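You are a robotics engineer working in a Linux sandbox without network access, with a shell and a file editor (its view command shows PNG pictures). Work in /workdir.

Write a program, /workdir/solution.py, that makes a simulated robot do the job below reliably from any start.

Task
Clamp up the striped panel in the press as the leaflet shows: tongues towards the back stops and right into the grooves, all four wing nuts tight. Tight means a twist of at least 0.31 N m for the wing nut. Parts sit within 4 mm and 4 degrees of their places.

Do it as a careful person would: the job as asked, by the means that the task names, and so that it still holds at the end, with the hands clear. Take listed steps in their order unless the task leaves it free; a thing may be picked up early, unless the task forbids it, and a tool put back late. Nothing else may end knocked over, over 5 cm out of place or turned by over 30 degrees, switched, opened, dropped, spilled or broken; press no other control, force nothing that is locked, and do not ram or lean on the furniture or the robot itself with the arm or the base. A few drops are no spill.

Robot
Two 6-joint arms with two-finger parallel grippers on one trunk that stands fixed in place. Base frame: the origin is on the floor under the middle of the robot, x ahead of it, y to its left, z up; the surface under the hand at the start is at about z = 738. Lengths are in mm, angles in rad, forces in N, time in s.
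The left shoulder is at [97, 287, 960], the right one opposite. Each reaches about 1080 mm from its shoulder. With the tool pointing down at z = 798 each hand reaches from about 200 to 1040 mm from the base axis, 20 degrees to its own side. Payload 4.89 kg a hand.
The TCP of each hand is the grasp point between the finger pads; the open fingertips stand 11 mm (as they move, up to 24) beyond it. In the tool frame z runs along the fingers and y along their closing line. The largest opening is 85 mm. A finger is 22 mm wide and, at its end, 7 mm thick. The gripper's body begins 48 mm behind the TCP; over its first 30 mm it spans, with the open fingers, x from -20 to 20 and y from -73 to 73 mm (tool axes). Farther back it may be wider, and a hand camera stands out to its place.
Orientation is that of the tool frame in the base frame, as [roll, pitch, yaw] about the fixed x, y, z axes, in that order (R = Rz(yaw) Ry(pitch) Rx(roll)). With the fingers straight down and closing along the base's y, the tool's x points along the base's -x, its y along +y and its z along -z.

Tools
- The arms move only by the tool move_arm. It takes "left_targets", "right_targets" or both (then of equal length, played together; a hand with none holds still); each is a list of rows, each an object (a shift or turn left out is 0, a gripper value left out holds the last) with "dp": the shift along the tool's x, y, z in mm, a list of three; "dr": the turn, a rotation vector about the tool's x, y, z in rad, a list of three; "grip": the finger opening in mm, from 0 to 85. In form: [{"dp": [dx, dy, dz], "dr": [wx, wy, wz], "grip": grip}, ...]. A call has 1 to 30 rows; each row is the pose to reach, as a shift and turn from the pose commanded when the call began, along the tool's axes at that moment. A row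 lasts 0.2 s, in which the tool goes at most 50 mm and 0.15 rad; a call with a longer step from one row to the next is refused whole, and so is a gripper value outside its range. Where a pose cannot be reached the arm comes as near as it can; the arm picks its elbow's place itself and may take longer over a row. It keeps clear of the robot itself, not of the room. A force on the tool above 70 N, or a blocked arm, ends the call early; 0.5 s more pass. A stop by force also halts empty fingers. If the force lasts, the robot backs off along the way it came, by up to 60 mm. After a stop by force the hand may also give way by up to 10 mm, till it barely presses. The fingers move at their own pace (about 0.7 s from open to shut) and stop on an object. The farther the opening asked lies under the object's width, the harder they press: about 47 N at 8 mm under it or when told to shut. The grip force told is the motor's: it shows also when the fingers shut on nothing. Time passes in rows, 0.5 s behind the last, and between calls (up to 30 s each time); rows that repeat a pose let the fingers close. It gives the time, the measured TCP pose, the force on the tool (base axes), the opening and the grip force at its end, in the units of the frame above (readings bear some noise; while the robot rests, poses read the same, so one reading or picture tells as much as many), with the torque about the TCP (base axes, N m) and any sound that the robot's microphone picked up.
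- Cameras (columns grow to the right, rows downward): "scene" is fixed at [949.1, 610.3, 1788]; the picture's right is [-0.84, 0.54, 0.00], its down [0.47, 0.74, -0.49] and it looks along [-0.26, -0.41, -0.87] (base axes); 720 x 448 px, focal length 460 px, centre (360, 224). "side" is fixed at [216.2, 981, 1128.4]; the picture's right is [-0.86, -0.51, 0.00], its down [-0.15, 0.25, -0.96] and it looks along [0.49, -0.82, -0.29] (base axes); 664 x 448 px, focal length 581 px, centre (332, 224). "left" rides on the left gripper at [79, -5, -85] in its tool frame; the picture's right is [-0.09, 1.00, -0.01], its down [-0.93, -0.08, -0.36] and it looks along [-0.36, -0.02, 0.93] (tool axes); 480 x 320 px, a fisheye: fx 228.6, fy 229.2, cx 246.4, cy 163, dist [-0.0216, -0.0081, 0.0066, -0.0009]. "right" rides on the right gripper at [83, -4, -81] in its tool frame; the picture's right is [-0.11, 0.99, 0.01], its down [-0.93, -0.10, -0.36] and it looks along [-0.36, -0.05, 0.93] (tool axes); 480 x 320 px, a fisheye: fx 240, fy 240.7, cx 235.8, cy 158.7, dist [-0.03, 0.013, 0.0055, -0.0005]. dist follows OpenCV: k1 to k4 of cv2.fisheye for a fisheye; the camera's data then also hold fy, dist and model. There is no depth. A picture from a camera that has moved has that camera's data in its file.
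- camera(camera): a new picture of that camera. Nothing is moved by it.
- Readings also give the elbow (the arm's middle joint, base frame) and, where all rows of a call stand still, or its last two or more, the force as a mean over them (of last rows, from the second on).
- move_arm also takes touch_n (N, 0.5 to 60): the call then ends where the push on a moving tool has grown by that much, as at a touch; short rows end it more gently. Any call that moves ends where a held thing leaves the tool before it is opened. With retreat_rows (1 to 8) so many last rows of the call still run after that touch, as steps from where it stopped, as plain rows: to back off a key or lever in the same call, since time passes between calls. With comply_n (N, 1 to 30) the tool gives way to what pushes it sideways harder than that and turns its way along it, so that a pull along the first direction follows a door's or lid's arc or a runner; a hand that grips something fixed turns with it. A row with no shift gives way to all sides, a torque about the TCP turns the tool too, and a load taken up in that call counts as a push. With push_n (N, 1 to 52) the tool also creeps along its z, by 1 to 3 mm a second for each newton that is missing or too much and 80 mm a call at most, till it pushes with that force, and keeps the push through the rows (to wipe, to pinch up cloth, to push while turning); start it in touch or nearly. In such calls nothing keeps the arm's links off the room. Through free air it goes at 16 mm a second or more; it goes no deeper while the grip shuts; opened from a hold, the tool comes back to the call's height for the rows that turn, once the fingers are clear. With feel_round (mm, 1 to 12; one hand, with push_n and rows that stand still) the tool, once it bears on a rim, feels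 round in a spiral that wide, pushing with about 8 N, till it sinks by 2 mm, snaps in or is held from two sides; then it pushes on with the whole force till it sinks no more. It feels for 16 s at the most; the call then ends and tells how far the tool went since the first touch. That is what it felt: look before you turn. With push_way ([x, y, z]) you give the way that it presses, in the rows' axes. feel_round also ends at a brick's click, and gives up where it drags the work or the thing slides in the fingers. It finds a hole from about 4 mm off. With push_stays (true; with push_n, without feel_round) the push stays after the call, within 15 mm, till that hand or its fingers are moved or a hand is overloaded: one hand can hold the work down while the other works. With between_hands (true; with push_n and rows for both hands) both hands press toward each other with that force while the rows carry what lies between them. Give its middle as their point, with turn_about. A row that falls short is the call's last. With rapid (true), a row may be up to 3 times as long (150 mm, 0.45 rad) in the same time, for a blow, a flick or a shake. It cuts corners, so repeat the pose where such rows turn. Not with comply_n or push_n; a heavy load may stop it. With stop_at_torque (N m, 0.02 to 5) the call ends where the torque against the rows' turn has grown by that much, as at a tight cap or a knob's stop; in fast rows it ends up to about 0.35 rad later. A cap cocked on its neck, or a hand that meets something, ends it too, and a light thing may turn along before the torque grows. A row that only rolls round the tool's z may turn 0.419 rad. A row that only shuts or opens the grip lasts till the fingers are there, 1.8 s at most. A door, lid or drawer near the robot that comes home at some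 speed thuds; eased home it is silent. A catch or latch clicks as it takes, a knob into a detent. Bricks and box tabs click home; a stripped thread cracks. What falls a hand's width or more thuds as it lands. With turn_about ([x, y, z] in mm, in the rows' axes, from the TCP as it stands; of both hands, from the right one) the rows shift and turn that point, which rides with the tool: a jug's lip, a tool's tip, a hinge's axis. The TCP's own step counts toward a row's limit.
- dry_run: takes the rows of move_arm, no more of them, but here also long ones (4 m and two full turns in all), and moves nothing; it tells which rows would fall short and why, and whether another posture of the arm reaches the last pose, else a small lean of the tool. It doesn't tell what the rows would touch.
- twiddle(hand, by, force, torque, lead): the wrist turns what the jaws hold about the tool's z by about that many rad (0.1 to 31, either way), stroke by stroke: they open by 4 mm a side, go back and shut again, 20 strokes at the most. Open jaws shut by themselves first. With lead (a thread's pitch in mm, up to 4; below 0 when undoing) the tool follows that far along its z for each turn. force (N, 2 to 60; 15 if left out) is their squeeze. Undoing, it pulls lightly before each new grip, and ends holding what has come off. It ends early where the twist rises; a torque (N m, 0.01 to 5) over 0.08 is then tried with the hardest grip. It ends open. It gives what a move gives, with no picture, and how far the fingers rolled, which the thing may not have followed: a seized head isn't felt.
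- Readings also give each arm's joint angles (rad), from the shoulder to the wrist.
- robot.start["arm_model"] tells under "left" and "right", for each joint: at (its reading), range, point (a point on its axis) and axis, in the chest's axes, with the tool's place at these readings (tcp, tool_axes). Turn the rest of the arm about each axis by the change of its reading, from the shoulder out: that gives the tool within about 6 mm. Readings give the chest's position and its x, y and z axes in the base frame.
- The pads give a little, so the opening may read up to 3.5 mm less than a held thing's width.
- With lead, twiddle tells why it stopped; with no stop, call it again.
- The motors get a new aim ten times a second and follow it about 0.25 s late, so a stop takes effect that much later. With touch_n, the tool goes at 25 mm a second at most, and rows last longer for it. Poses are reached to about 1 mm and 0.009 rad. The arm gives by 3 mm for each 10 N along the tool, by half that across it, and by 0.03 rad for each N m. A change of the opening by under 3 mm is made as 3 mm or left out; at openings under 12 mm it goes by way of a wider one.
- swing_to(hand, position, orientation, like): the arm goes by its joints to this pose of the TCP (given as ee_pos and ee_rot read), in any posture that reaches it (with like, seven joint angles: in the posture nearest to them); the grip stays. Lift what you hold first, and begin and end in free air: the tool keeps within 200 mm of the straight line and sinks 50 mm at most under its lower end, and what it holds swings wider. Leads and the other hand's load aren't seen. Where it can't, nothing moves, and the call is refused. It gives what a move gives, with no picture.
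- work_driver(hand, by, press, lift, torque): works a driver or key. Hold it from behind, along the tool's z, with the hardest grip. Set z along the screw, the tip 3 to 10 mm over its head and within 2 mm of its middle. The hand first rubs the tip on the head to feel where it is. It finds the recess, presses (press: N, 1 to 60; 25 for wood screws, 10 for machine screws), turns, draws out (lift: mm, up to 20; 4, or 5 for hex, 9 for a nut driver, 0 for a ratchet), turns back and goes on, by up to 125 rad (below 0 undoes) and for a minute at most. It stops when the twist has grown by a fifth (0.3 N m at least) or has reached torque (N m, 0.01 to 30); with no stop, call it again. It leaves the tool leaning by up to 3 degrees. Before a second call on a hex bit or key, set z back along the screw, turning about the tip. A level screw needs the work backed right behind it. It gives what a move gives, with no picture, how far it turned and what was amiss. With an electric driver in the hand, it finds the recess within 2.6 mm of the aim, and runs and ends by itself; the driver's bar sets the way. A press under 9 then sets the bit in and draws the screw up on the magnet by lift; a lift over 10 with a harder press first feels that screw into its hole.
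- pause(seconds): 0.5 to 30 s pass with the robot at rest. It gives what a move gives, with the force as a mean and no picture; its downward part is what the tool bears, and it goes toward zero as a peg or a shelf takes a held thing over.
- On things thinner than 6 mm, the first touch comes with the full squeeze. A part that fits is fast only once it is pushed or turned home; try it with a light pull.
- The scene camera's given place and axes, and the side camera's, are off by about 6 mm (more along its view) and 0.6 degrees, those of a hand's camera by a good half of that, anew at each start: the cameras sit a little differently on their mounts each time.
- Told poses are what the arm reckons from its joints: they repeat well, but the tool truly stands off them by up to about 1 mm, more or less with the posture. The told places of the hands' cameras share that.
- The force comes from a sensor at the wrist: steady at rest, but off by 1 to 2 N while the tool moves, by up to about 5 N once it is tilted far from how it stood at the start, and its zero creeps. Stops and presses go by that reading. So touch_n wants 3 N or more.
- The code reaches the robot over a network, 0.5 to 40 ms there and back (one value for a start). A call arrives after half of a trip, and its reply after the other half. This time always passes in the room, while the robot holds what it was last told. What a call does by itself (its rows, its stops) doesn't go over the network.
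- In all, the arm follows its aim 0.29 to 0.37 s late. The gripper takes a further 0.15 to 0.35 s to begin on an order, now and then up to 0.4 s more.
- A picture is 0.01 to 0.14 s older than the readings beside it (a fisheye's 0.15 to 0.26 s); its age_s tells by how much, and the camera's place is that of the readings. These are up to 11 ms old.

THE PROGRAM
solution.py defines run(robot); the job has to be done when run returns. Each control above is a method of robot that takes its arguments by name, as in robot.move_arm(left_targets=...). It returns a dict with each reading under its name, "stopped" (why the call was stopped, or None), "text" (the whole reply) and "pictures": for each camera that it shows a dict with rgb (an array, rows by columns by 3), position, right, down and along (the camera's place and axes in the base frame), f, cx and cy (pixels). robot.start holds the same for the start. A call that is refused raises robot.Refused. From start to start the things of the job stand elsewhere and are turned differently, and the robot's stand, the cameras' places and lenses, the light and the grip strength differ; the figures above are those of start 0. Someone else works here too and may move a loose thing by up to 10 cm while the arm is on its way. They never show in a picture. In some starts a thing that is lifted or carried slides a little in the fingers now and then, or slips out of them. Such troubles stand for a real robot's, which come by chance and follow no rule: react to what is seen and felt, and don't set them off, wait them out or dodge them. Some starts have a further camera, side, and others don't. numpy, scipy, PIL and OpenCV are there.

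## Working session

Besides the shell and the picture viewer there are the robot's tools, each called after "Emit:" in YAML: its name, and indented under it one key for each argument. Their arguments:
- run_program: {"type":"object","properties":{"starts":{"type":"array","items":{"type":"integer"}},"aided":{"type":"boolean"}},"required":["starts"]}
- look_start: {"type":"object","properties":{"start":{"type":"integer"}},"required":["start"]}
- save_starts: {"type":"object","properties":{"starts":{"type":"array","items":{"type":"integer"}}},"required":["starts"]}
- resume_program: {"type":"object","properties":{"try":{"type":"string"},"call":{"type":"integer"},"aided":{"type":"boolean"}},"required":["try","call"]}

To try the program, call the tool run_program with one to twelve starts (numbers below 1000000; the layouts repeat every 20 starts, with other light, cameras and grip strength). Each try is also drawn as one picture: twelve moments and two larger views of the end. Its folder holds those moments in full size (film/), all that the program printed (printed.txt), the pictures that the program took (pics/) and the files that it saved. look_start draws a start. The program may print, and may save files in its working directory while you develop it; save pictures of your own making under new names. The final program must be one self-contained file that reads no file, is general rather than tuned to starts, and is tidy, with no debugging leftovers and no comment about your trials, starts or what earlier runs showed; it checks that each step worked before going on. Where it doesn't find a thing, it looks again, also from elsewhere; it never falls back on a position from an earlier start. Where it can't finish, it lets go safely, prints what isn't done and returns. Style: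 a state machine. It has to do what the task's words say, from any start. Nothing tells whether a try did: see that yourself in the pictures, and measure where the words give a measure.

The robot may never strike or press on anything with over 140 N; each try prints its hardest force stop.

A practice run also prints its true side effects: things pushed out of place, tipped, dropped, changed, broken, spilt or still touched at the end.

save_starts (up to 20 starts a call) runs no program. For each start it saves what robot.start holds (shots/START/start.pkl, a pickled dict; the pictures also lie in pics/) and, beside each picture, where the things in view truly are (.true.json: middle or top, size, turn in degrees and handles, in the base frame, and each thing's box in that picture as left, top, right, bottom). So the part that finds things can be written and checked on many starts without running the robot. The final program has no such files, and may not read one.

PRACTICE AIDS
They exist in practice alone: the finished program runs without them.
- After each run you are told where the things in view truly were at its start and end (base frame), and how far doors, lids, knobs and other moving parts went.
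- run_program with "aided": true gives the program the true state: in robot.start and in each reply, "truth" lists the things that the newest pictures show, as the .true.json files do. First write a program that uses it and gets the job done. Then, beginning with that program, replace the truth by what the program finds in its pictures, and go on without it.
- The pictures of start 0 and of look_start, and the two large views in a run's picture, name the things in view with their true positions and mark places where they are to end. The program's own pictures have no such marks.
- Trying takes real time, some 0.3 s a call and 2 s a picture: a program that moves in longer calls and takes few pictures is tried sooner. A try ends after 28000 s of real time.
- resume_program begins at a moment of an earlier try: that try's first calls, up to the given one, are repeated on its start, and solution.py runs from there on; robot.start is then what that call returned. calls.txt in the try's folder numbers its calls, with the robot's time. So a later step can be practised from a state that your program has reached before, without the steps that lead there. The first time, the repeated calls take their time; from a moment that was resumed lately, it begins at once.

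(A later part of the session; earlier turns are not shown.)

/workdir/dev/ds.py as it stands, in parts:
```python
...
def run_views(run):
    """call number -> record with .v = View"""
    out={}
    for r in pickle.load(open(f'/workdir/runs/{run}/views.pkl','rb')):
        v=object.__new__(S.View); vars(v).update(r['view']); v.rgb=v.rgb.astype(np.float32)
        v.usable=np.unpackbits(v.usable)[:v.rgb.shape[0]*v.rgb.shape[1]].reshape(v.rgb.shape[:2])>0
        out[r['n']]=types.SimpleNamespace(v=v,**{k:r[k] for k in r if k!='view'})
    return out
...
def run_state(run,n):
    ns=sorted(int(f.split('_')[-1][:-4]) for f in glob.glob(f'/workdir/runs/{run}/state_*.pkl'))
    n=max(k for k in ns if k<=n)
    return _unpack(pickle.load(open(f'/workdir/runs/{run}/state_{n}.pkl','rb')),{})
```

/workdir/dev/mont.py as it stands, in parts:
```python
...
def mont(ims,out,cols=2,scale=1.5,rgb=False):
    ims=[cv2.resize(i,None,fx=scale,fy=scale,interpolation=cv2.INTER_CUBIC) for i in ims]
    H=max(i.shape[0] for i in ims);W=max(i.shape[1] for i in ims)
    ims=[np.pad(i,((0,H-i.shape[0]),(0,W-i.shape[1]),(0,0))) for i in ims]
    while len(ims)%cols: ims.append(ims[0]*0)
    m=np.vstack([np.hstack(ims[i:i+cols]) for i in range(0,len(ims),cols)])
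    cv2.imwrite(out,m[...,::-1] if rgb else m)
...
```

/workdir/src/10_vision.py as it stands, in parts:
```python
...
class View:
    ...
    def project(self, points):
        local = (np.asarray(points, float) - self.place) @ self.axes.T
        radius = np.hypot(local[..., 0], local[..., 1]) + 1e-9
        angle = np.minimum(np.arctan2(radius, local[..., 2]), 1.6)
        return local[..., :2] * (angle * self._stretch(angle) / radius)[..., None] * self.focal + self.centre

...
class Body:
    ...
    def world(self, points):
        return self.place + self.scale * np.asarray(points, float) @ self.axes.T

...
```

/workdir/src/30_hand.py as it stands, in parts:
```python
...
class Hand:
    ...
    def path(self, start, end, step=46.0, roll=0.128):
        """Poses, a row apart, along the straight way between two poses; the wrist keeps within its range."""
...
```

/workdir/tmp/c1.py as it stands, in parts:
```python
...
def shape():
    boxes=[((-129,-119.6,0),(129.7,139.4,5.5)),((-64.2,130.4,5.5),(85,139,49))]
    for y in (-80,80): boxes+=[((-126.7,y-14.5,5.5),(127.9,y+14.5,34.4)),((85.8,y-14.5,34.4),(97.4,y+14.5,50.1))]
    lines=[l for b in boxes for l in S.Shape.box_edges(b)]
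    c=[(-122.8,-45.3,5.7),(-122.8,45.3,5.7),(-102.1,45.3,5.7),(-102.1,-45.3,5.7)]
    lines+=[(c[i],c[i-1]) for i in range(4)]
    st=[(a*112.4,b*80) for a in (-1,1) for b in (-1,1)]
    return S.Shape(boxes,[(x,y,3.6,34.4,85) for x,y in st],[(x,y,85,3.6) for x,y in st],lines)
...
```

Emit:
run_program:
  starts: [90,91,92,93,94,95,96,97,98,99,62]

```text
start 90: the program ran to its end; ended at 2134 s after 1061 calls; force stops 0; side effects: none; picture: runs/020_start90/film.png
truly, at the start (base frame, mm): grooved pine stave middle [846.0, 383.0, 751.0], turned 164.0 degrees; walnut stave middle [699.0, 187.0, 751.0], turned -15.0 degrees; middle pine stave middle [785.0, 245.0, 751.0], turned -9.0 degrees; walnut stave middle [887.0, 492.0, 751.0], turned -22.0 degrees; tongued pine stave middle [802.0, 327.0, 751.0], turned -20.0 degrees; red clamp bar middle [632.0, -161.0, 752.0], turned -8.0 degrees; red clamp bar middle [683.0, -252.0, 752.0], turned -1.0 degrees; wing nut middle [658.0, -341.0, 752.0], turned -113.0 degrees; wing nut middle [735.0, -364.0, 752.0], turned -130.0 degrees; wing nut middle [548.0, -496.0, 752.0], turned -144.0 degrees; wing nut middle [772.0, -472.0, 752.0], turned 28.0 degrees
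truly, at the end (base frame, mm): grooved pine stave middle [801.0, -44.0, 788.0], turned -97.0 degrees; walnut stave middle [769.0, -40.0, 788.0], turned -98.0 degrees; middle pine stave middle [736.0, -35.0, 788.0], turned -98.0 degrees; walnut stave middle [703.0, -30.0, 788.0], turned -97.0 degrees; tongued pine stave middle [663.0, -25.0, 788.0], turned -95.0 degrees; red clamp bar middle [748.0, 49.0, 809.0], turned -8.0 degrees; red clamp bar middle [726.0, -74.0, 814.0], turned -4.0 degrees; wing nut middle [863.0, 32.0, 832.0], turned 63.0 degrees; wing nut middle [633.0, 66.0, 832.0], turned 12.0 degrees; wing nut middle [839.0, -131.0, 832.0], turned 85.0 degrees; wing nut middle [609.0, -97.0, 832.0], turned -52.0 degrees
[300] Trouble: the bar does not go over the studs.
[483] Trouble: the nut does not take the thread.
[1061] The panel is clamped up.

start 91: the program ran to its end; ended at 1777 s after 905 calls; force stops 0; side effects: none; picture: runs/020_start91/film.png
truly, at the start (base frame, mm): grooved pine stave middle [658.0, 371.0, 745.0], turned 179.0 degrees; walnut stave middle [557.0, 258.0, 745.0], turned -176.0 degrees; middle pine stave middle [628.0, 163.0, 745.0], turned -176.0 degrees; walnut stave middle [708.0, 465.0, 745.0], turned 170.0 degrees; tongued pine stave middle [730.0, 313.0, 745.0], turned -6.0 degrees; red clamp bar middle [532.0, -257.0, 746.0], turned -175.0 degrees; red clamp bar middle [471.0, -429.0, 746.0], turned 71.0 degrees; wing nut middle [738.0, -329.0, 747.0], turned 108.0 degrees; wing nut middle [770.0, -267.0, 747.0], turned 96.0 degrees; wing nut middle [798.0, -371.0, 747.0], turned 18.0 degrees; wing nut middle [711.0, -417.0, 747.0], turned 129.0 degrees
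truly, at the end (base frame, mm): grooved pine stave middle [741.0, -29.0, 779.0], turned -90.0 degrees; walnut stave middle [714.0, -31.0, 779.0], turned -90.0 degrees; middle pine stave middle [684.0, -30.0, 779.0], turned -90.0 degrees; walnut stave middle [654.0, -30.0, 779.0], turned -90.0 degrees; tongued pine stave middle [624.0, -30.0, 779.0], turned -90.0 degrees; red clamp bar middle [677.0, -104.0, 799.0], turned 180.0 degrees; red clamp bar middle [676.0, 45.0, 799.0], turned 0.0 degrees; wing nut middle [570.0, 45.0, 819.0], turned -36.0 degrees; wing nut middle [782.0, 46.0, 820.0], turned 29.0 degrees; wing nut middle [572.0, -105.0, 819.0], turned 88.0 degrees; wing nut middle [783.0, -103.0, 820.0], turned 43.0 degrees
[905] The panel is clamped up.

start 92: the program ran to its end; ended at 1633 s after 855 calls; force stops 0; side effects: none; picture: runs/020_start92/film.png
truly, at the start (base frame, mm): grooved pine stave middle [565.0, 374.0, 758.0], turned -166.0 degrees; walnut stave middle [606.0, 525.0, 758.0], turned -5.0 degrees; middle pine stave middle [693.0, 297.0, 758.0], turned 5.0 degrees; walnut stave middle [550.0, -130.0, 758.0], turned 174.0 degrees; tongued pine stave middle [696.0, -58.0, 758.0], turned -172.0 degrees; red clamp bar middle [673.0, 458.0, 759.0], turned 179.0 degrees; red clamp bar middle [555.0, 631.0, 759.0], turned -173.0 degrees; wing nut middle [508.0, -231.0, 760.0], turned -41.0 degrees; wing nut middle [584.0, -218.0, 760.0], turned 21.0 degrees; wing nut middle [562.0, -310.0, 760.0], turned -109.0 degrees; wing nut middle [626.0, -292.0, 760.0], turned 9.0 degrees
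truly, at the end (base frame, mm): grooved pine stave middle [724.0, 103.0, 795.0], turned -89.0 degrees; walnut stave middle [627.0, 101.0, 795.0], turned -89.0 degrees; middle pine stave middle [660.0, 101.0, 795.0], turned -89.0 degrees; walnut stave middle [693.0, 102.0, 795.0], turned -89.0 degrees; tongued pine stave middle [594.0, 100.0, 795.0], turned -89.0 degrees; red clamp bar middle [650.0, 184.0, 817.0], turned -179.0 degrees; red clamp bar middle [653.0, 20.0, 817.0], turned -178.0 degrees; wing nut middle [767.0, 187.0, 840.0], turned -123.0 degrees; wing nut middle [534.0, 182.0, 840.0], turned -113.0 degrees; wing nut middle [770.0, 22.0, 840.0], turned 152.0 degrees; wing nut middle [538.0, 17.0, 840.0], turned -125.0 degrees
[855] The panel is clamped up.

start 93: the program ran to its end; ended at 1601 s after 868 calls; force stops 0; side effects: none; picture: runs/020_start93/film.png
truly, at the start (base frame, mm): grooved pine stave middle [656.0, 511.0, 743.0], turned 168.0 degrees; walnut stave middle [704.0, 319.0, 743.0], turned -167.0 degrees; middle pine stave middle [712.0, 251.0, 743.0], turned 7.0 degrees; walnut stave middle [717.0, 175.0, 743.0], turned 10.0 degrees; tongued pine stave middle [703.0, 386.0, 743.0], turned -170.0 degrees; red clamp bar middle [695.0, -162.0, 744.0], turned 6.0 degrees; red clamp bar middle [662.0, -294.0, 744.0], turned -151.0 degrees; wing nut middle [829.0, -379.0, 744.0], turned 19.0 degrees; wing nut middle [860.0, -259.0, 744.0], turned -106.0 degrees; wing nut middle [763.0, -438.0, 744.0], turned 17.0 degrees; wing nut middle [790.0, -498.0, 744.0], turned -177.0 degrees
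truly, at the end (base frame, mm): grooved pine stave middle [811.0, 4.0, 779.0], turned -81.0 degrees; walnut stave middle [777.0, -3.0, 779.0], turned -81.0 degrees; middle pine stave middle [744.0, -8.0, 779.0], turned -81.0 degrees; walnut stave middle [711.0, -13.0, 779.0], turned -80.0 degrees; tongued pine stave middle [669.0, -17.0, 779.0], turned -80.0 degrees; red clamp bar middle [730.0, 74.0, 800.0], turned 9.0 degrees; red clamp bar middle [726.0, -55.0, 805.0], turned -171.0 degrees; wing nut middle [616.0, 57.0, 823.0], turned 65.0 degrees; wing nut middle [843.0, 93.0, 823.0], turned -98.0 degrees; wing nut middle [868.0, -68.0, 823.0], turned 136.0 degrees; wing nut middle [641.0, -104.0, 823.0], turned -42.0 degrees
[334] Trouble: the nut is not where it was seen.
[868] The panel is clamped up.

start 94: the program ran to its end; ended at 1474 s after 828 calls; force stops 0; side effects: none; picture: runs/020_start94/film.png
truly, at the start (base frame, mm): grooved pine stave middle [897.0, 491.0, 751.0], turned 160.0 degrees; walnut stave middle [905.0, 393.0, 751.0], turned 156.0 degrees; middle pine stave middle [894.0, 258.0, 751.0], turned 155.0 degrees; walnut stave middle [792.0, 216.0, 751.0], turned -19.0 degrees; tongued pine stave middle [766.0, 148.0, 751.0], turned 171.0 degrees; red clamp bar middle [578.0, -177.0, 752.0], turned -9.0 degrees; red clamp bar middle [662.0, -257.0, 752.0], turned -18.0 degrees; wing nut middle [406.0, -297.0, 752.0], turned 121.0 degrees; wing nut middle [479.0, -232.0, 752.0], turned 12.0 degrees; wing nut middle [425.0, -414.0, 752.0], turned 76.0 degrees; wing nut middle [486.0, -400.0, 752.0], turned 109.0 degrees
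truly, at the end (base frame, mm): grooved pine stave middle [790.0, -32.0, 785.0], turned -101.0 degrees; walnut stave middle [705.0, -15.0, 785.0], turned -101.0 degrees; middle pine stave middle [734.0, -22.0, 785.0], turned -101.0 degrees; walnut stave middle [763.0, -27.0, 785.0], turned -101.0 degrees; tongued pine stave middle [676.0, -9.0, 785.0], turned -101.0 degrees; red clamp bar middle [712.0, -92.0, 804.0], turned 169.0 degrees; red clamp bar middle [741.0, 54.0, 804.0], turned -11.0 degrees; wing nut middle [639.0, 74.0, 825.0], turned 29.0 degrees; wing nut middle [845.0, 33.0, 825.0], turned 84.0 degrees; wing nut middle [610.0, -72.0, 825.0], turned 135.0 degrees; wing nut middle [816.0, -113.0, 825.0], turned 48.0 degrees
[828] The panel is clamped up.

start 95: the program ran to its end; ended at 1509 s after 873 calls; force stops 0; side effects: none; picture: runs/020_start95/film.png
truly, at the start (base frame, mm): grooved pine stave middle [810.0, 441.0, 748.0], turned 169.0 degrees; walnut stave middle [668.0, 203.0, 748.0], turned -177.0 degrees; middle pine stave middle [745.0, 266.0, 748.0], turned 0.0 degrees; walnut stave middle [844.0, 326.0, 748.0], turned 0.0 degrees; tongued pine stave middle [732.0, 546.0, 748.0], turned -22.0 degrees; red clamp bar middle [637.0, -164.0, 749.0], turned 5.0 degrees; red clamp bar middle [643.0, -232.0, 749.0], turned 2.0 degrees; wing nut middle [553.0, -319.0, 750.0], turned 25.0 degrees; wing nut middle [745.0, -303.0, 750.0], turned -62.0 degrees; wing nut middle [702.0, -367.0, 750.0], turned -87.0 degrees; wing nut middle [859.0, -339.0, 750.0], turned -9.0 degrees
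truly, at the end (base frame, mm): grooved pine stave middle [790.0, -11.0, 793.0], turned -95.0 degrees; walnut stave middle [744.0, -4.0, 787.0], turned -96.0 degrees; middle pine stave middle [708.0, -2.0, 787.0], turned -96.0 degrees; walnut stave middle [674.0, 1.0, 787.0], turned -96.0 degrees; tongued pine stave middle [628.0, 5.0, 787.0], turned -95.0 degrees; red clamp bar middle [425.0, 23.0, 749.0], turned 86.0 degrees; red clamp bar middle [643.0, -232.0, 749.0], turned 2.0 degrees; wing nut middle [553.0, -319.0, 750.0], turned 25.0 degrees; wing nut middle [745.0, -303.0, 750.0], turned -62.0 degrees; wing nut middle [702.0, -367.0, 750.0], turned -87.0 degrees; wing nut middle [859.0, -339.0, 750.0], turned -9.0 degrees
[305] Trouble: the bar does not go over the studs.
[414] Trouble: the bar does not go over the studs.
[521] Trouble: the bar does not go over the studs.
[625] Trouble: the bar does not go over the studs.
[710] Trouble: the bar does not go over the studs.
[786] Trouble: the bar does not go over the studs.
[866] Trouble: the bar does not go over the studs.
[873] Not done: bar 1 is not laid, bar 2 is not laid, the back left nut is n

start 96: the program ran to its end; ended at 1799 s after 931 calls; force stops 0; side effects: none; picture: runs/020_start96/film.png
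truly, at the start (base frame, mm): grooved pine stave middle [533.0, -524.0, 751.0], turned 2.0 degrees; walnut stave middle [833.0, 110.0, 751.0], turned -16.0 degrees; middle pine stave middle [536.0, -196.0, 751.0], turned 110.0 degrees; walnut stave middle [906.0, 292.0, 751.0], turned -19.0 degrees; tongued pine stave middle [816.0, 395.0, 751.0], turned 177.0 degrees; red clamp bar middle [885.0, 182.0, 752.0], turned 163.0 degrees; red clamp bar middle [961.0, 455.0, 752.0], turned 1.0 degrees; wing nut middle [687.0, -349.0, 753.0], turned -95.0 degrees; wing nut middle [877.0, -287.0, 753.0], turned -68.0 degrees; wing nut middle [588.0, -391.0, 753.0], turned 26.0 degrees; wing nut middle [749.0, -482.0, 753.0], turned -46.0 degrees
truly, at the end (base frame, mm): grooved pine stave middle [837.0, -56.0, 786.0], turned -105.0 degrees; walnut stave middle [751.0, -34.0, 786.0], turned -105.0 degrees; middle pine stave middle [780.0, -41.0, 786.0], turned -105.0 degrees; walnut stave middle [810.0, -49.0, 786.0], turned -105.0 degrees; tongued pine stave middle [721.0, -26.0, 786.0], turned -105.0 degrees; red clamp bar middle [793.0, 35.0, 806.0], turned 166.0 degrees; red clamp bar middle [754.0, -113.0, 806.0], turned -14.0 degrees; wing nut middle [898.0, 8.0, 827.0], turned 69.0 degrees; wing nut middle [859.0, -141.0, 827.0], turned 146.0 degrees; wing nut middle [688.0, 62.0, 827.0], turned -2.0 degrees; wing nut middle [649.0, -86.0, 827.0], turned 107.0 degrees
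[751] Trouble: the left arm was stopped: out of reach.
[931] The panel is clamped up.

start 97: the program ran to its end; ended at 567 s after 251 calls; force stops 0; side effects: none; picture: runs/020_start97/film.png
truly, at the start (base frame, mm): grooved pine stave middle [666.0, 467.0, 752.0], turned -179.0 degrees; walnut stave middle [539.0, -267.0, 752.0], turned -67.0 degrees; middle pine stave middle [744.0, -116.0, 752.0], turned -167.0 degrees; walnut stave middle [694.0, 410.0, 752.0], turned 2.0 degrees; tongued pine stave middle [604.0, 597.0, 752.0], turned 172.0 degrees; red clamp bar middle [664.0, 333.0, 753.0], turned -1.0 degrees; red clamp bar middle [739.0, 268.0, 753.0], turned -172.0 degrees; wing nut middle [733.0, -228.0, 753.0], turned -90.0 degrees; wing nut middle [844.0, -180.0, 753.0], turned -9.0 degrees; wing nut middle [650.0, -215.0, 753.0], turned -97.0 degrees; wing nut middle [882.0, -286.0, 753.0], turned -71.0 degrees
truly, at the end (base frame, mm): grooved pine stave middle [774.0, 80.0, 790.0], turned -81.0 degrees; walnut stave middle [539.0, -267.0, 752.0], turned -67.0 degrees; middle pine stave middle [744.0, -116.0, 752.0], turned -167.0 degrees; walnut stave middle [694.0, 410.0, 752.0], turned 2.0 degrees; tongued pine stave middle [604.0, 597.0, 752.0], turned 172.0 degrees; red clamp bar middle [664.0, 333.0, 753.0], turned -1.0 degrees; red clamp bar middle [739.0, 268.0, 753.0], turned -172.0 degrees; wing nut middle [733.0, -228.0, 753.0], turned -90.0 degrees; wing nut middle [844.0, -180.0, 753.0], turned -9.0 degrees; wing nut middle [650.0, -215.0, 753.0], turned -97.0 degrees; wing nut middle [882.0, -286.0, 753.0], turned -71.0 degrees
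[107] Trouble: the stave is not home.
[130] Trouble: the stave is not home.
[154] Trouble: the stave is not home.
[178] Trouble: the stave is not home.
[202] Trouble: the stave is not home.
[226] Trouble: the stave is not home.
[250] Trouble: the stave is not home.
[251] Not done: stave 1 is not home, stave 2 is not home, stave 3 is not hom

start 98: the program ran to its end; ended at 1953 s after 973 calls; force stops 0; side effects: none; picture: runs/020_start98/film.png
truly, at the start (base frame, mm): grooved pine stave middle [731.0, 427.0, 748.0], turned -169.0 degrees; walnut stave middle [753.0, 330.0, 748.0], turned 173.0 degrees; middle pine stave middle [693.0, 277.0, 748.0], turned 168.0 degrees; walnut stave middle [704.0, 605.0, 748.0], turned -180.0 degrees; tongued pine stave middle [573.0, -369.0, 748.0], turned -7.0 degrees; red clamp bar middle [660.0, -54.0, 749.0], turned -5.0 degrees; red clamp bar middle [692.0, 491.0, 749.0], turned -173.0 degrees; wing nut middle [642.0, -140.0, 749.0], turned -59.0 degrees; wing nut middle [684.0, -227.0, 749.0], turned -144.0 degrees; wing nut middle [636.0, -291.0, 749.0], turned 96.0 degrees; wing nut middle [870.0, -196.0, 749.0], turned -82.0 degrees
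truly, at the end (base frame, mm): grooved pine stave middle [769.0, 88.0, 783.0], turned -96.0 degrees; walnut stave middle [740.0, 91.0, 783.0], turned -96.0 degrees; middle pine stave middle [709.0, 95.0, 783.0], turned -96.0 degrees; walnut stave middle [678.0, 98.0, 783.0], turned -96.0 degrees; tongued pine stave middle [646.0, 102.0, 783.0], turned -96.0 degrees; red clamp bar middle [710.0, 175.0, 804.0], turned -6.0 degrees; red clamp bar middle [693.0, 18.0, 804.0], turned 174.0 degrees; wing nut middle [821.0, 163.0, 826.0], turned -64.0 degrees; wing nut middle [599.0, 186.0, 825.0], turned -25.0 degrees; wing nut middle [804.0, 6.0, 826.0], turned 177.0 degrees; wing nut middle [583.0, 30.0, 825.0], turned -49.0 degrees
[380] Trouble: the nut is not where it was seen.
[973] The panel is clamped up.

start 99: the program ran to its end; ended at 1641 s after 860 calls; force stops 0; side effects: none; picture: runs/020_start99/film.png
truly, at the start (base frame, mm): grooved pine stave middle [604.0, 234.0, 747.0], turned -168.0 degrees; walnut stave middle [691.0, -127.0, 747.0], turned 12.0 degrees; middle pine stave middle [619.0, 563.0, 747.0], turned 8.0 degrees; walnut stave middle [644.0, 321.0, 747.0], turned -174.0 degrees; tongued pine stave middle [711.0, 390.0, 747.0], turned 0.0 degrees; red clamp bar middle [721.0, 489.0, 748.0], turned 173.0 degrees; red clamp bar middle [703.0, -237.0, 748.0], turned -7.0 degrees; wing nut middle [606.0, -268.0, 748.0], turned -165.0 degrees; wing nut middle [694.0, -280.0, 748.0], turned -25.0 degrees; wing nut middle [676.0, -358.0, 748.0], turned 24.0 degrees; wing nut middle [767.0, -432.0, 748.0], turned 60.0 degrees
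truly, at the end (base frame, mm): grooved pine stave middle [769.0, 52.0, 783.0], turned -82.0 degrees; walnut stave middle [740.0, 42.0, 783.0], turned -82.0 degrees; middle pine stave middle [707.0, 42.0, 783.0], turned -82.0 degrees; walnut stave middle [675.0, 38.0, 783.0], turned -82.0 degrees; tongued pine stave middle [643.0, 34.0, 783.0], turned -82.0 degrees; red clamp bar middle [687.0, 122.0, 804.0], turned -172.0 degrees; red clamp bar middle [712.0, -37.0, 804.0], turned 8.0 degrees; wing nut middle [801.0, 139.0, 827.0], turned 91.0 degrees; wing nut middle [574.0, 106.0, 827.0], turned 81.0 degrees; wing nut middle [825.0, -21.0, 827.0], turned -50.0 degrees; wing nut middle [598.0, -55.0, 827.0], turned -120.0 degrees
[860] The panel is clamped up.

start 62: the program ran to its end; ended at 1540 s after 806 calls; force stops 0; side effects: none; picture: runs/020_start62/film.png
truly, at the start (base frame, mm): grooved pine stave middle [812.0, -209.0, 752.0], turned 9.0 degrees; walnut stave middle [711.0, 487.0, 752.0], turned 164.0 degrees; middle pine stave middle [733.0, 344.0, 752.0], turned -2.0 degrees; walnut stave middle [776.0, 596.0, 752.0], turned 5.0 degrees; tongued pine stave middle [773.0, -90.0, 752.0], turned 179.0 degrees; red clamp bar middle [746.0, 289.0, 753.0], turned -2.0 degrees; red clamp bar middle [635.0, 405.0, 753.0], turned 1.0 degrees; wing nut middle [679.0, -300.0, 754.0], turned -66.0 degrees; wing nut middle [757.0, -268.0, 754.0], turned -23.0 degrees; wing nut middle [627.0, -234.0, 754.0], turned -18.0 degrees; wing nut middle [796.0, -358.0, 754.0], turned -176.0 degrees
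truly, at the end (base frame, mm): grooved pine stave middle [793.0, 71.0, 791.0], turned -92.0 degrees; walnut stave middle [761.0, 72.0, 791.0], turned -92.0 degrees; middle pine stave middle [727.0, 74.0, 791.0], turned -92.0 degrees; walnut stave middle [693.0, 74.0, 791.0], turned -92.0 degrees; tongued pine stave middle [658.0, 75.0, 791.0], turned -92.0 degrees; red clamp bar middle [722.0, 160.0, 813.0], turned -2.0 degrees; red clamp bar middle [715.0, -12.0, 813.0], turned -2.0 degrees; wing nut middle [601.0, 164.0, 837.0], turned -103.0 degrees; wing nut middle [837.0, -16.0, 837.0], turned -39.0 degrees; wing nut middle [843.0, 155.0, 837.0], turned -126.0 degrees; wing nut middle [595.0, -8.0, 837.0], turned -28.0 degrees
[209] Trouble: the right arm was stopped: out of reach.
[806] The panel is clamped up.
```

```bash
cd /workdir && ls runs/020_start90 | grep -v state_ ; cat dev/t.py; grep -n "STATE\|PRINT" runs/020_start90/trace.txt | awk '{printf "%s %s %s; ", $2,$4,$5}' | head -c 1800
```

```text
calls.txt
film
film.png
pics
printed.txt
solution.py
trace.txt
views.pkl
"""t.py RUN FROM TO [grep]: compact trace"""
import sys,re
run,a,b=sys.argv[1],int(sys.argv[2]),int(sys.argv[3]); pat=sys.argv[4] if len(sys.argv)>4 else None
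for l in open(f'/workdir/runs/{run}/trace.txt'):
    m=re.match(r'\s*(\d+)\s+[\d.]+\s+(.*)',l)
    if not m: continue
    if not a<=int(m[1])<=b: continue
    s=m[2]
    s=re.sub(r"(left|right) joints allow[^\]]*\]",'',s); s=re.sub(r'stops so far: \d+, the hardest at \d+ N','',s)
    s=re.sub(r'\((left|right) hand\)','',s); s=s.replace('the commanded pose is now the measured one.','').replace('stopped in row','STOP')
    s=re.sub(r'\s+',' ',s).replace('[ ','[').replace("'",'')
    if pat and not re.search(pat,s): continue
    print(m[1],s[:190])
0 STATE find_bearings; 47 STATE sort_staves; 54 STATE sort_staves; 60 STATE sort_staves; 67 STATE sort_staves; 73 STATE sort_staves; 79 STATE lay_stave; 98 STATE push_home; 105 STATE lay_stave; 123 STATE push_home; 130 STATE lay_stave; 151 STATE push_home; 158 STATE lay_stave; 177 STATE push_home; 184 STATE lay_stave; 204 STATE push_home; 211 STATE lay_bar; 228 STATE lay_bar; 245 STATE lay_bar; 300 PRINT Trouble:; 300 STATE recover; 306 STATE find_bearings; 323 STATE lay_bar; 345 STATE sort_nuts; 352 STATE sort_nuts; 358 STATE sort_nuts; 364 STATE sort_nuts; 370 STATE start_nut; 384 STATE start_nut; 411 STATE run_down; 459 STATE start_nut; 483 PRINT Trouble:; 483 STATE recover; 489 STATE find_bearings; 507 STATE sort_nuts; 513 STATE start_nut; 534 STATE run_down; 582 STATE start_nut; 601 STATE run_down; 649 STATE start_nut; 669 STATE run_down; 717 STATE tighten; 900 STATE tighten; 2130.1 withdraw ; 2134.0 The panel; 
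```

View /workdir/runs/020_start90/film.png

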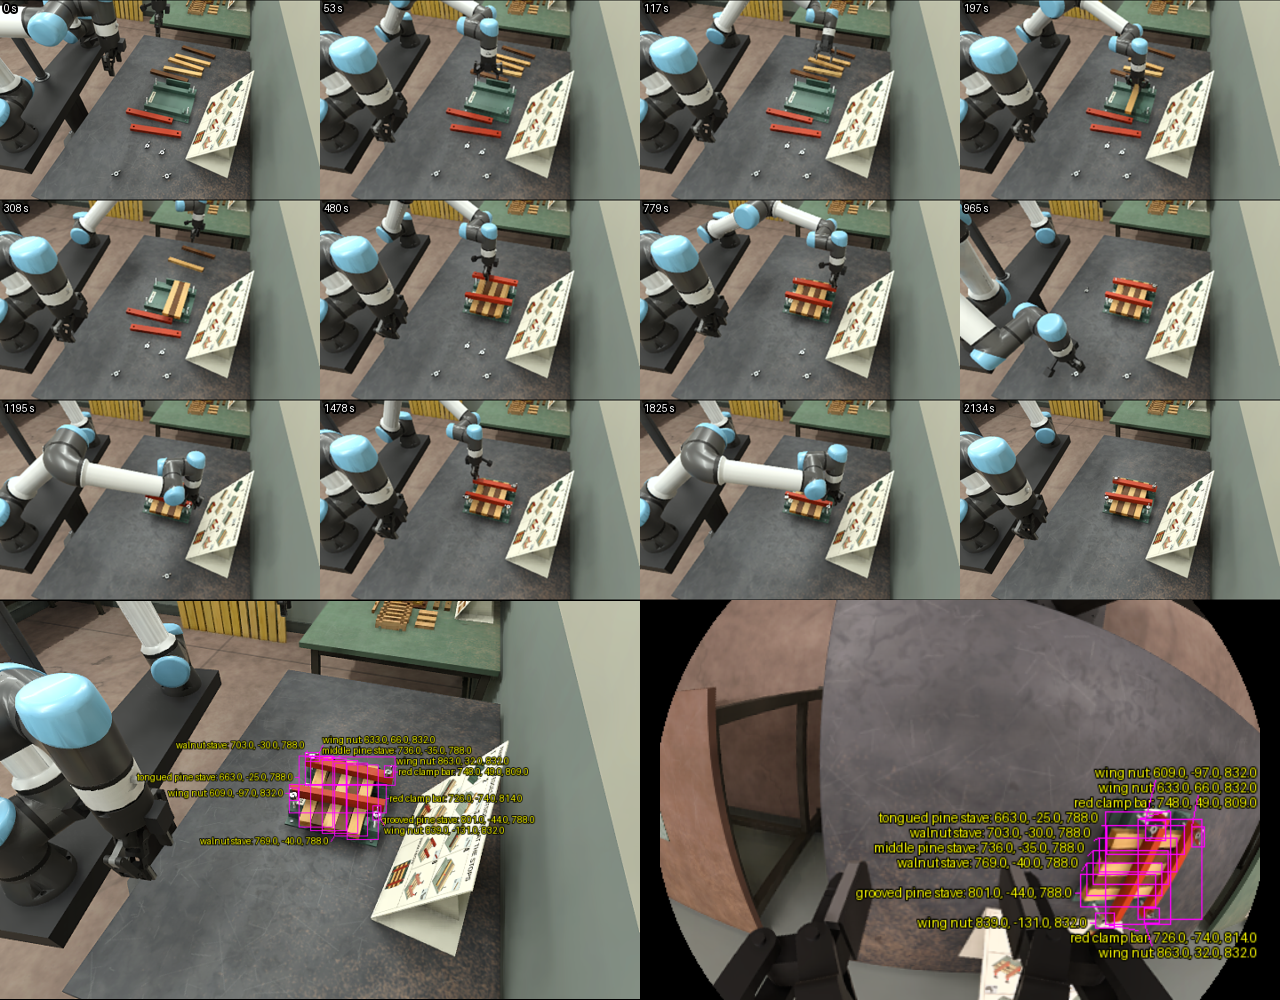

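```bash
cd /workdir && python3 dev/t.py 020_start90 211 345 'STATE|best_grasp|sight_load|lower|PRINT|STOP|sup' | cut -c1-170 | head -90
```

```text
211 best_fit [-60.25 -0.95 36.85] -98.5 sup 1.00 moved [0.5 -0.66 0. ]
211 STATE lay_bar
211 best_grasp bar right [-43.07 0. 31.38] [0. 0. -1.] play 10.0 room 0.8
211 best_grasp bar left [-41.07 0. 27.38] [0. 0. -1.] play 10.0 room 4.0
213 best_fit [-19.37 -224.3 0. ] -1.3 sup 0.99 moved [-1.24 -0.46 0. ]
216 best_fit [-19.63 -224.27 0. ] -1.2 sup 0.90 moved [-0.25 0.06 0. ]
219 best_fit [-19.72 -224.49 0. ] -1.3 sup 0.78 moved [-0.11 -0.2 0. ]
223 best_fit [0.93 -81.63 99.85] -8.4 sup 0.93 moved [0.48 -0.19 -2.29]
223 sight_load bar None [-40.6 -0.57 26.4 ] slid [-0.87 -0.57 0.01] mrad [-3. -19. 5.]
226 . l 21 {touch_n: 5} [-40.44 -82.24 84.17] F [0.1 -0.5 -0.2] Tz 0.0 gap 30.7 STOP 21 : the force on the tool changed by as much as was asked; the commanded pose now l
226 lower 0.25
228 STATE lay_bar
228 best_grasp bar left [-41.07 0. 27.38] [0. 0. -1.] play 10.0 room -10.1
228 best_grasp bar right [-72.93 0. 27.38] [0. 0. -1.] play 10.0 room 4.0
232 best_fit [-83.54 -141.86 0.86] -7.6 sup 0.94 moved [-0.37 0.27 0. ]
235 best_fit [-82.93 -142.11 0.86] -7.6 sup 0.95 moved [0.6 -0.26 0. ]
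238 best_fit [-82.75 -141.71 0.86] -7.5 sup 0.86 moved [0.19 0.39 0. ]
243 . r 19 {touch_n: 5} [-286.71 -75.7 27.17] F [-0.1 -0.2 1.4] Tz 0.03 gap 30.7 STOP 18 : the force on the tool changed by as much as was asked; the commanded pose now 
243 lower 1.4
245 STATE lay_bar
245 best_grasp bar left [-41.07 0. 27.38] [0. 0. -1.] play 10.0 room 4.0
248 best_fit [-286.82 -1.73 0. ] 81.8 sup 0.98 moved [-2.49 2.33 0. ]
251 best_fit [-286.94 -1.47 0. ] 81.8 sup 0.91 moved [0.26 0.12 0. ]
254 best_fit [-286.86 -1.85 0. ] 81.8 sup 0.80 moved [-0.37 -0.08 0. ]
258 best_fit [-0.86 81.73 100.81] -8.4 sup 0.89 moved [0.28 -0.35 -2.28]
258 sight_load bar None [-42.26 -0.76 27.95] slid [-0.68 -0.76 0.01] mrad [-3. -20. 6.]
261 . l 21 {touch_n: 5} [-41.24 82.66 100.07] F [0.8 0. -2. ] Tz -0.02 gap 30.7 STOP 13 : the force on the tool changed by as much as was asked; the commanded pose now l
261 lower 14.22
263 best_fit [-0.49 81.95 102.59] -8.4 sup 0.88 moved [0.08 0.13 0.02]
263 sight_load bar None [-42.34 -0.62 27.95] slid [-0.07 0.13 -0. ] mrad [0. -4. -4.]
266 . l 21 {touch_n: 5} [-40.73 82.64 99.37] F [1.8 -0.1 0.1] Tz -0.01 gap 30.7 STOP 14 : the force on the tool changed by as much as was asked; the commanded pose now l
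266 lower 13.42
268 best_fit [-0.44 83.66 101.71] -8.3 sup 0.92 moved [-0. 0.04 -0.46]
268 sight_load bar None [-42.42 -0.66 27.95] slid [-0.08 -0.04 -0. ] mrad [-0. -3. 0.]
273 . l 21 {touch_n: 5} [-41.28 82.96 99.37] F [1.2 -0.3 -0.7] Tz -0.01 gap 30.7 STOP 14 : the force on the tool changed by as much as was asked; the commanded pose now l
273 lower 13.42
275 best_fit [-0.3 82.12 101.02] -8.4 sup 0.92 moved [-0.32 0.41 -0.78]
275 sight_load bar None [-42.26 -0.37 27.95] slid [0.16 0.3 0.01] mrad [0. 13. 1.]
278 . l 21 {touch_n: 5} [-41.14 81.97 99.27] F [0.9 -0.3 -1.1] Tz -0.02 gap 30.7 STOP 14 : the force on the tool changed by as much as was asked; the commanded pose now l
278 lower 13.7
280 best_fit [-0.38 81.54 103.07] -7.9 sup 0.90 moved [0.11 -0.09 -0.56]
280 sight_load bar None [-42.46 -0.54 27.95] slid [-0.21 -0.18 -0. ] mrad [-1. -8. -2.]
283 . l 21 {touch_n: 5} [-40.98 82.29 98.97] F [1.1 0.2 -1.8] Tz -0.03 gap 30.7 STOP 14 : the force on the tool changed by as much as was asked; the commanded pose now l
283 lower 13.11
285 best_fit [-0.77 82.18 102.7 ] -9.0 sup 0.89 moved [-0.37 0.26 0.19]
285 sight_load bar None [-42.05 -0.23 27.96] slid [0.41 0.31 0.01] mrad [1. -4. 1.]
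289 . l 21 {touch_n: 5} [-40.72 83.24 98.47] F [0.8 -0.2 -1.2] Tz -0.01 gap 30.7 STOP 14 : the force on the tool changed by as much as was asked; the commanded pose now l
289 lower 12.6
291 best_fit [0.5 81.61 102.24] -8.3 sup 0.93 moved [0.33 -0.25 -0.37]
291 sight_load bar None [-42.46 -0.55 27.95] slid [-0.4 -0.32 -0.01] mrad [-1. -0. -2.]
296 . l 21 {touch_n: 5} [-39.98 82.34 98.57] F [0.3 0.2 0.5] Tz 0.03 gap 30.7 STOP 14 : the force on the tool changed by as much as was asked; the commanded pose now l
296 lower 12.62
298 best_fit [-1.32 82.11 102.39] -8.3 sup 0.90 moved [0.15 0.04 -0.14]
298 sight_load bar None [-42.63 -0.54 27.95] slid [-0.17 0.01 -0. ] mrad [-1. -8. 2.]
300 . l 21 {touch_n: 5} [-42.16 82.73 111.37] F [4.7 -1. -2.8] Tz -0.02 gap 30.7 STOP 7 : the force on the tool changed by as much as was asked; the commanded pose now li
300 lower 25.13
300 PRINT Trouble: the bar does not go over the studs.
300 STATE recover
304 . l 21 {touch_n: 5} [-286.09 -42.03 28.27] F [0.4 0.3 1.1] Tz 0.05 gap 30.7 STOP 20 : the force on the tool changed by as much as was asked; the commanded pose now l
304 lower -0.57
306 STATE find_bearings
323 STATE lay_bar
323 best_grasp bar left [-41.07 0. 27.38] [0. 0. -1.] play 10.0 room 4.0
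326 best_fit [-286.18 -0.12 0. ] 81.7 sup 1.00 moved [-0.12 1.16 0. ]
329 best_fit [-286.05 -0.28 0. ] 81.7 sup 0.91 moved [-0.15 -0.13 0. ]
332 best_fit [-286.04 -0.19 0. ] 81.7 sup 0.78 moved [0.09 -0.01 0. ]
336 best_fit [0.49 82.2 101.75] -8.4 sup 0.86 moved [0.7 -0.24 -1.26]
336 sight_load bar None [-42.45 -0.45 27.55] slid [-0.93 -0.45 0.01] mrad [-2. -14. 4.]
338 . l 21 {touch_n: 5} [-41.67 82.19 96.87] F [0.7 -0.3 -2. ] Tz -0.03 gap 30.7 STOP 15 : the force on the tool changed by as much as was asked; the commanded pose now l
338 lower 11.7
340 best_fit [0.37 82.14 103.49] -8.3 sup 0.85 moved [0.3 0.12 0.52]
340 sight_load bar None [-42.67 -0.24 27.55] slid [-0.22 0.21 -0.01] mrad [1. -16. -3.]
343 . l 21 {touch_n: 5} [-41.46 82.12 84.67] F [1. -0.3 0.1] Tz 0.01 gap 30.7 STOP 21 : the force on the tool changed by as much as was asked; the commanded pose now l
343 lower -1.39
345 STATE sort_nuts
```

```bash
cd /workdir && python3 dev/t.py 020_start90 239 242; echo; python3 dev/t.py 020_start97 75 131 'STATE|best_grasp|sight_|lower|PRINT|STOP|touch' | cut -c1-150 | head -50; echo; python3 dev/t.py 020_start99 75 260 'STATE|best_grasp|sight_stave|PRINT' | cut -c1-150
```

```text
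239 . r 2 [-158.32 -143.85 27.07] F [0.1 0.5 0.9] Tz 0.01 gap 30.7 
240 . r 3 [-158.01 -143.91 86.57] F [0.4 1.2 -3.7] Tz 0.07 gap 30.7 
241 . r 30 [-258.7 -90.62 107.27] F [0.3 0.2 0. ] Tz -0.01 gap 30.7 
242 . r 11 [-286.65 -76.09 55.07] F [0. 0.7 0. ] Tz 0.02 gap 30.7 

79 STATE lay_stave
79 best_grasp pine left [51.81 0. 26.11] [0. 0. -1.] play 10.0 room 4.0
85 . l 8 {touch_n: 8} [-27.64 403.6 25.61] F [0.2 1.1 1. ] Tz 0.0 gap 43.2 
91 sight_load pine None [-52.17 -0.8 25.62] slid [-0.22 -0.8 0.01] mrad [-3. -17. 1.]
96 . l 13 {touch_n: 5} [23.67 -56.54 64.11] F [-0.4 0.9 1. ] Tz -0.03 gap 34.0 STOP 12 : the force on the tool changed by as much as was asked; the co
96 lower 0.35
98 . l 4 {touch_n: 4} [23.75 -52. 65.41] F [0. 0.2 -0.3] Tz -0.01 gap 34.0 
100 STATE push_home
102 . l 8 {touch_n: 6} [-10.88 0.57 62.91] F [0.7 0.6 0.6] Tz -0.01 gap 0.0 
103 . l 10 {touch_n: 15} [36.01 0.36 62.91] F [-0.2 0.1 0.7] Tz -0.01 gap 0.0 
104 . l 16 {touch_n: 22} [43.79 0.29 62.81] F [-1.2 -0.4 0.5] Tz -0.02 gap 0.0 STOP 15 : the force on the tool changed by as much as was asked; the co
107 sight_stave [-11.5 0.58]
107 PRINT Trouble: the stave is not home.
107 STATE recover
107 STATE find_bearings
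124 STATE push_home
126 . r 8 {touch_n: 6} [36.13 2.46 62.81] F [0.2 -0.4 0.4] Tz 0.03 gap 0.0 
127 . r 14 {touch_n: 22} [43.3 2.39 62.51] F [-1.2 -1.2 0.8] Tz 0.0 gap 0.0 STOP 14 : the force on the tool changed by as much as was asked; the comma
130 sight_stave [-13.72 0.31]
130 PRINT Trouble: the stave is not home.
130 STATE recover
130 STATE find_bearings

80 STATE lay_stave
80 best_grasp pine left [-38.1 0. 26.22] [0. 0. -1.] play 10.0 room 4.0
99 STATE push_home
106 sight_stave [1.02 0.52]
106 STATE lay_stave
106 best_grasp walnut right [-38.1 2.54 25.69] [0. 0. -1.] play 10.0 room 4.0
125 STATE push_home
132 sight_stave [1.41 0.51]
132 STATE lay_stave
132 best_grasp pine left [38.1 2.54 25.69] [0. 0. -1.] play 10.0 room 4.0
155 STATE push_home
162 sight_stave [1.21 0.44]
162 STATE lay_stave
162 best_grasp walnut left [38.1 2.54 25.69] [0. 0. -1.] play 10.0 room 4.0
182 STATE push_home
189 sight_stave [0.58 0.6 ]
189 STATE lay_stave
189 best_grasp pine left [-38.1 2.54 25.69] [0. 0. -1.] play 10.0 room 4.0
207 STATE push_home
214 sight_stave [0.45 0.94]
214 STATE lay_bar
214 best_grasp bar right [-38.1 0. 27.4] [0. 0. -1.] play 10.0 room 4.0
232 STATE lay_bar
232 best_grasp bar left [-38.1 0. 27.4] [0. 0. -1.] play 10.0 room 4.0
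252 STATE sort_nuts
259 STATE sort_nuts
```

```bash
cd /workdir && python3 dev/t.py 020_start96 744 752 | cut -c1-250; grep -h "out of reach" runs/020_start96/trace.txt runs/020_start62/trace.txt | cut -c1-400; python3 dev/t.py 020_start62 200 209 | cut -c1-150; cat dev/mont.py | head -20
```

```text
744 . l 7 {touch_n: 8} [105.65 76.79 104.03] F [-0.1 0.6 -0.3] Tz 0.0 gap 54.8 
745 . l 2 [105.65 76.79 104.03] F [-0.2 0.6 -0.2] Tz 0.0 gap 24.0 
746 . l 2 [104.93 76.81 104.53] F [-0.5 0.3 -0.5] Tz 0.01 gap 24.0 
747 . l 30 {stop_at_torque: 0.13333333333333333} [106.66 77.68 104.83] F [2.1 0.7 0.2] Tz 0.05 gap 24.4 STOP 11 : the torque grew by the amount asked; the commanded pose is now the measured one
748 . l 3 [106.78 78.02 104.73] F [4.6 0. -0.7] Tz 0.28 gap 25.5 
749 . l 3 [107.02 78.29 104.73] F [3.8 2. 0. ] Tz 0.51 gap 26.0 
750 . l 3 [107.09 78.41 104.93] F [4.8 1.6 0.4] Tz 0.91 gap 26.8 
750 stroke back left adv 0.11 half turns 12.74 twist 0.91
751 . l 1 [107.34 79.41 104.83] F [-0.3 0.5 -0.7] Tz 0.0 gap 55.2 left hand out of reach, approached as far as the arm can: row 1 (row 1: the arm is stretched; short by 0.0 mm 
751 PRINT Trouble: the left arm was stopped: out of reach.
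751 STATE recover
752 . l 1 [107.34 79.41 104.83] F [-0.3 0.4 -0.6] Tz 0.0 gap 55.2 
 751 1416.6    . l 1  [107.34  79.41 104.83] F [-0.3  0.5 -0.7] Tz 0.0 gap 55.2 left hand out of reach, approached as far as the arm can: row 1 (row 1: the arm is stretched; short by 0.0 mm 
 751 1416.6 PRINT Trouble: the left arm was stopped: out of reach.
 209  395.0 PRINT Trouble: the right arm was stopped: out of reach.
200 . r 8 {touch_n: 8} [164.02 -160.48 23.46] F [0. -0.1 0.6] Tz 0.01 gap 49.9 
201 . r 2 [164.12 -160.48 23.76] F [-0.2 -0.1 0.8] Tz 0.0 gap 49.9 
202 best_fit [57.39 -158.78 -0.28] 179.1 sup 0.83 moved [2.14 -0.22 0. ]
203 . r 2 [164.21 -160.37 23.86] F [-0.1 0.1 0. ] Tz -0.02 gap 39.7 
204 . r 3 [164.41 -160.37 83.26] F [-0.5 0. -1.2] Tz 0.0 gap 39.7 
205 . r 18 [-288.79 -106.23 53.06] F [-0.5 0.3 -0.7] Tz 0.02 gap 39.7 
206 . r 19 {touch_n: 5} [-288.69 -106.12 26.36] F [-0.3 0.1 -1.5] Tz 0.0 gap 39.7 STOP 17 : the force on the tool changed by as much as was asked; the
206 lower 6.25
207 . r 1 [-288.69 -106.22 26.46] F [-0.3 -0.2 0. ] Tz -0.01 gap 59.5 
208 . r 2 [-289.01 -108.43 86.46] F [-0.1 0.1 -0.1] Tz -0.01 gap 59.5 
208 STATE lay_stave
208 best_grasp pine left [-55.63 2.67 25.45] [0. 0. -1.] play 10.0 room 4.0
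209 . r 19 [-220.17 -573.66 335.06] F [-0.4 0.7 0.1] Tz -0.01 gap 59.5 
209 PRINT Trouble: the right arm was stopped: out of reach.
209 STATE recover
209 STATE find_bearings
import sys,cv2,numpy as np
def mont(ims,out,cols=2,scale=1.5,rgb=False):
    ims=[cv2.resize(i,None,fx=scale,fy=scale,interpolation=cv2.INTER_CUBIC) for i in ims]
    H=max(i.shape[0] for i in ims);W=max(i.shape[1] for i in ims)
    ims=[np.pad(i,((0,H-i.shape[0]),(0,W-i.shape[1]),(0,0))) for i in ims]
    while len(ims)%cols: ims.append(ims[0]*0)
    m=np.vstack([np.hstack(ims[i:i+cols]) for i in range(0,len(ims),cols)])
    cv2.imwrite(out,m[...,::-1] if rgb else m)
if __name__=='__main__':
    out,cols,scale=sys.argv[1:4]
    ims=[]
    for f in sys.argv[4:]:
        i=cv2.imread(f); cv2.putText(i,f.split('/')[-1][:-4],(4,12),0,0.4,(0,255,255),1); ims.append(i)
    mont(ims,out,int(cols),float(scale))
```

```bash
cd /workdir && python3 dev/t.py 020_start99 106 132 'best_fit|sight_|lower|touch' | cut -c1-130; cat dev/dbg.py; cat > tmp/v1.py <<'E'
import sys; sys.path.insert(0,'dev')
from ds import *
ims=[]
for run,n,row in (('020_start97',107,0),('020_start99',132,1),('020_start99',162,2),('020_start99',214,4)):
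    V=run_views(run); J=run_state(run,n); v=V[n].v
    im=cv2.resize(v.rgb.astype(np.uint8),None,fx=1.6,fy=1.6,interpolation=cv2.INTER_CUBIC)
    b=J.staves[row]
    for p in v.project(b.world(b.shape.points)): cv2.circle(im,tuple(((p+.5)*1.6-.5).round().astype(int).tolist()),0,(255,0,255),1)
    ims.append(im)
mont(ims,'tmp/v1.png',2,1,True)
E
python3 tmp/v1.py
```

```text
106 best_fit [70.46 -0.63 36.58] -81.6 sup 1.00 moved [-0.15 -0.45 0. ]
106 sight_stave [1.02 0.52]
109 best_fit [-32.2 -167.95 -0.92] 12.1 sup 0.97 moved [-0.06 -0.17 0. ]
112 best_fit [-32.02 -168.02 -0.92] 12.2 sup 0.93 moved [0.17 -0.08 0. ]
113 . r 8 {touch_n: 8} [-70.2 -168.08 24.45] F [0. 0. 0.1] Tz 0.0 gap 48.4 
115 best_fit [-31.87 -168.09 -0.92] 12.3 sup 0.70 moved [0.14 -0.09 0. ]
119 best_fit [12.15 4.34 51.36] -81.5 sup 0.85 moved [-8.76 0.13 -11.53]
119 sight_load walnut None [-29.47 -2.41 37.19] slid [8.9 0.13 11.71] mrad [8. 143. 3.]
121 . r 13 {touch_n: 5} [14.34 29.89 66.45] F [-0.3 0.2 -0.9] Tz 0.0 gap 37.2 STOP 13 : the force on the tool changed by as much a
121 lower -1.89
123 . r 4 {touch_n: 4} [13.87 34.92 67.55] F [-0.2 -0.4 -0.7] Tz 0.0 gap 37.2 
127 . r 8 {touch_n: 6} [-22.93 1.33 61.15] F [-0.2 0.3 0.1] Tz 0.01 gap 0.0 
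128 . r 5 {touch_n: 15} [0.44 0.81 60.95] F [-0.2 0.2 0.1] Tz -0.01 gap 0.0 
129 . r 16 {touch_n: 22} [8.88 1.79 60.75] F [-1.2 -0.7 0. ] Tz 0.0 gap 0.0 STOP 15 : the force on the tool changed by as much as 
132 best_fit [37.31 0.09 35.64] -81.6 sup 0.91 moved [0.39 -0.44 0. ]
132 sight_stave [1.41 0.51]
import cv2,numpy as np
def draw(S,view,bodies,scale=2,reach=2,crop=None):
    im=cv2.resize(view.rgb.astype(np.uint8),None,fx=scale,fy=scale,interpolation=cv2.INTER_CUBIC)
    m=cv2.resize(view.usable.astype(np.uint8),None,fx=scale,fy=scale,interpolation=cv2.INTER_NEAREST)
    cv2.drawContours(im,cv2.findContours(m,cv2.RETR_LIST,cv2.CHAIN_APPROX_NONE)[0],-1,(0,0,255),1)
    for b in bodies:
        M=S.EdgeMatch(view,b,reach,[o for o in bodies if o is not b])
        px=view.project(b.world(M.points))
        for p,w,o in zip(px,M.weights,M.offsets):
            q=tuple(int(round(v)) for v in (p+.5)*scale-.5)
            cv2.circle(im,q,1,(0,255,255) if w>.1 and abs(o)<.5 else (255,255,0) if w>.1 and abs(o)<1 else (255,0,255),-1)
    return im
```

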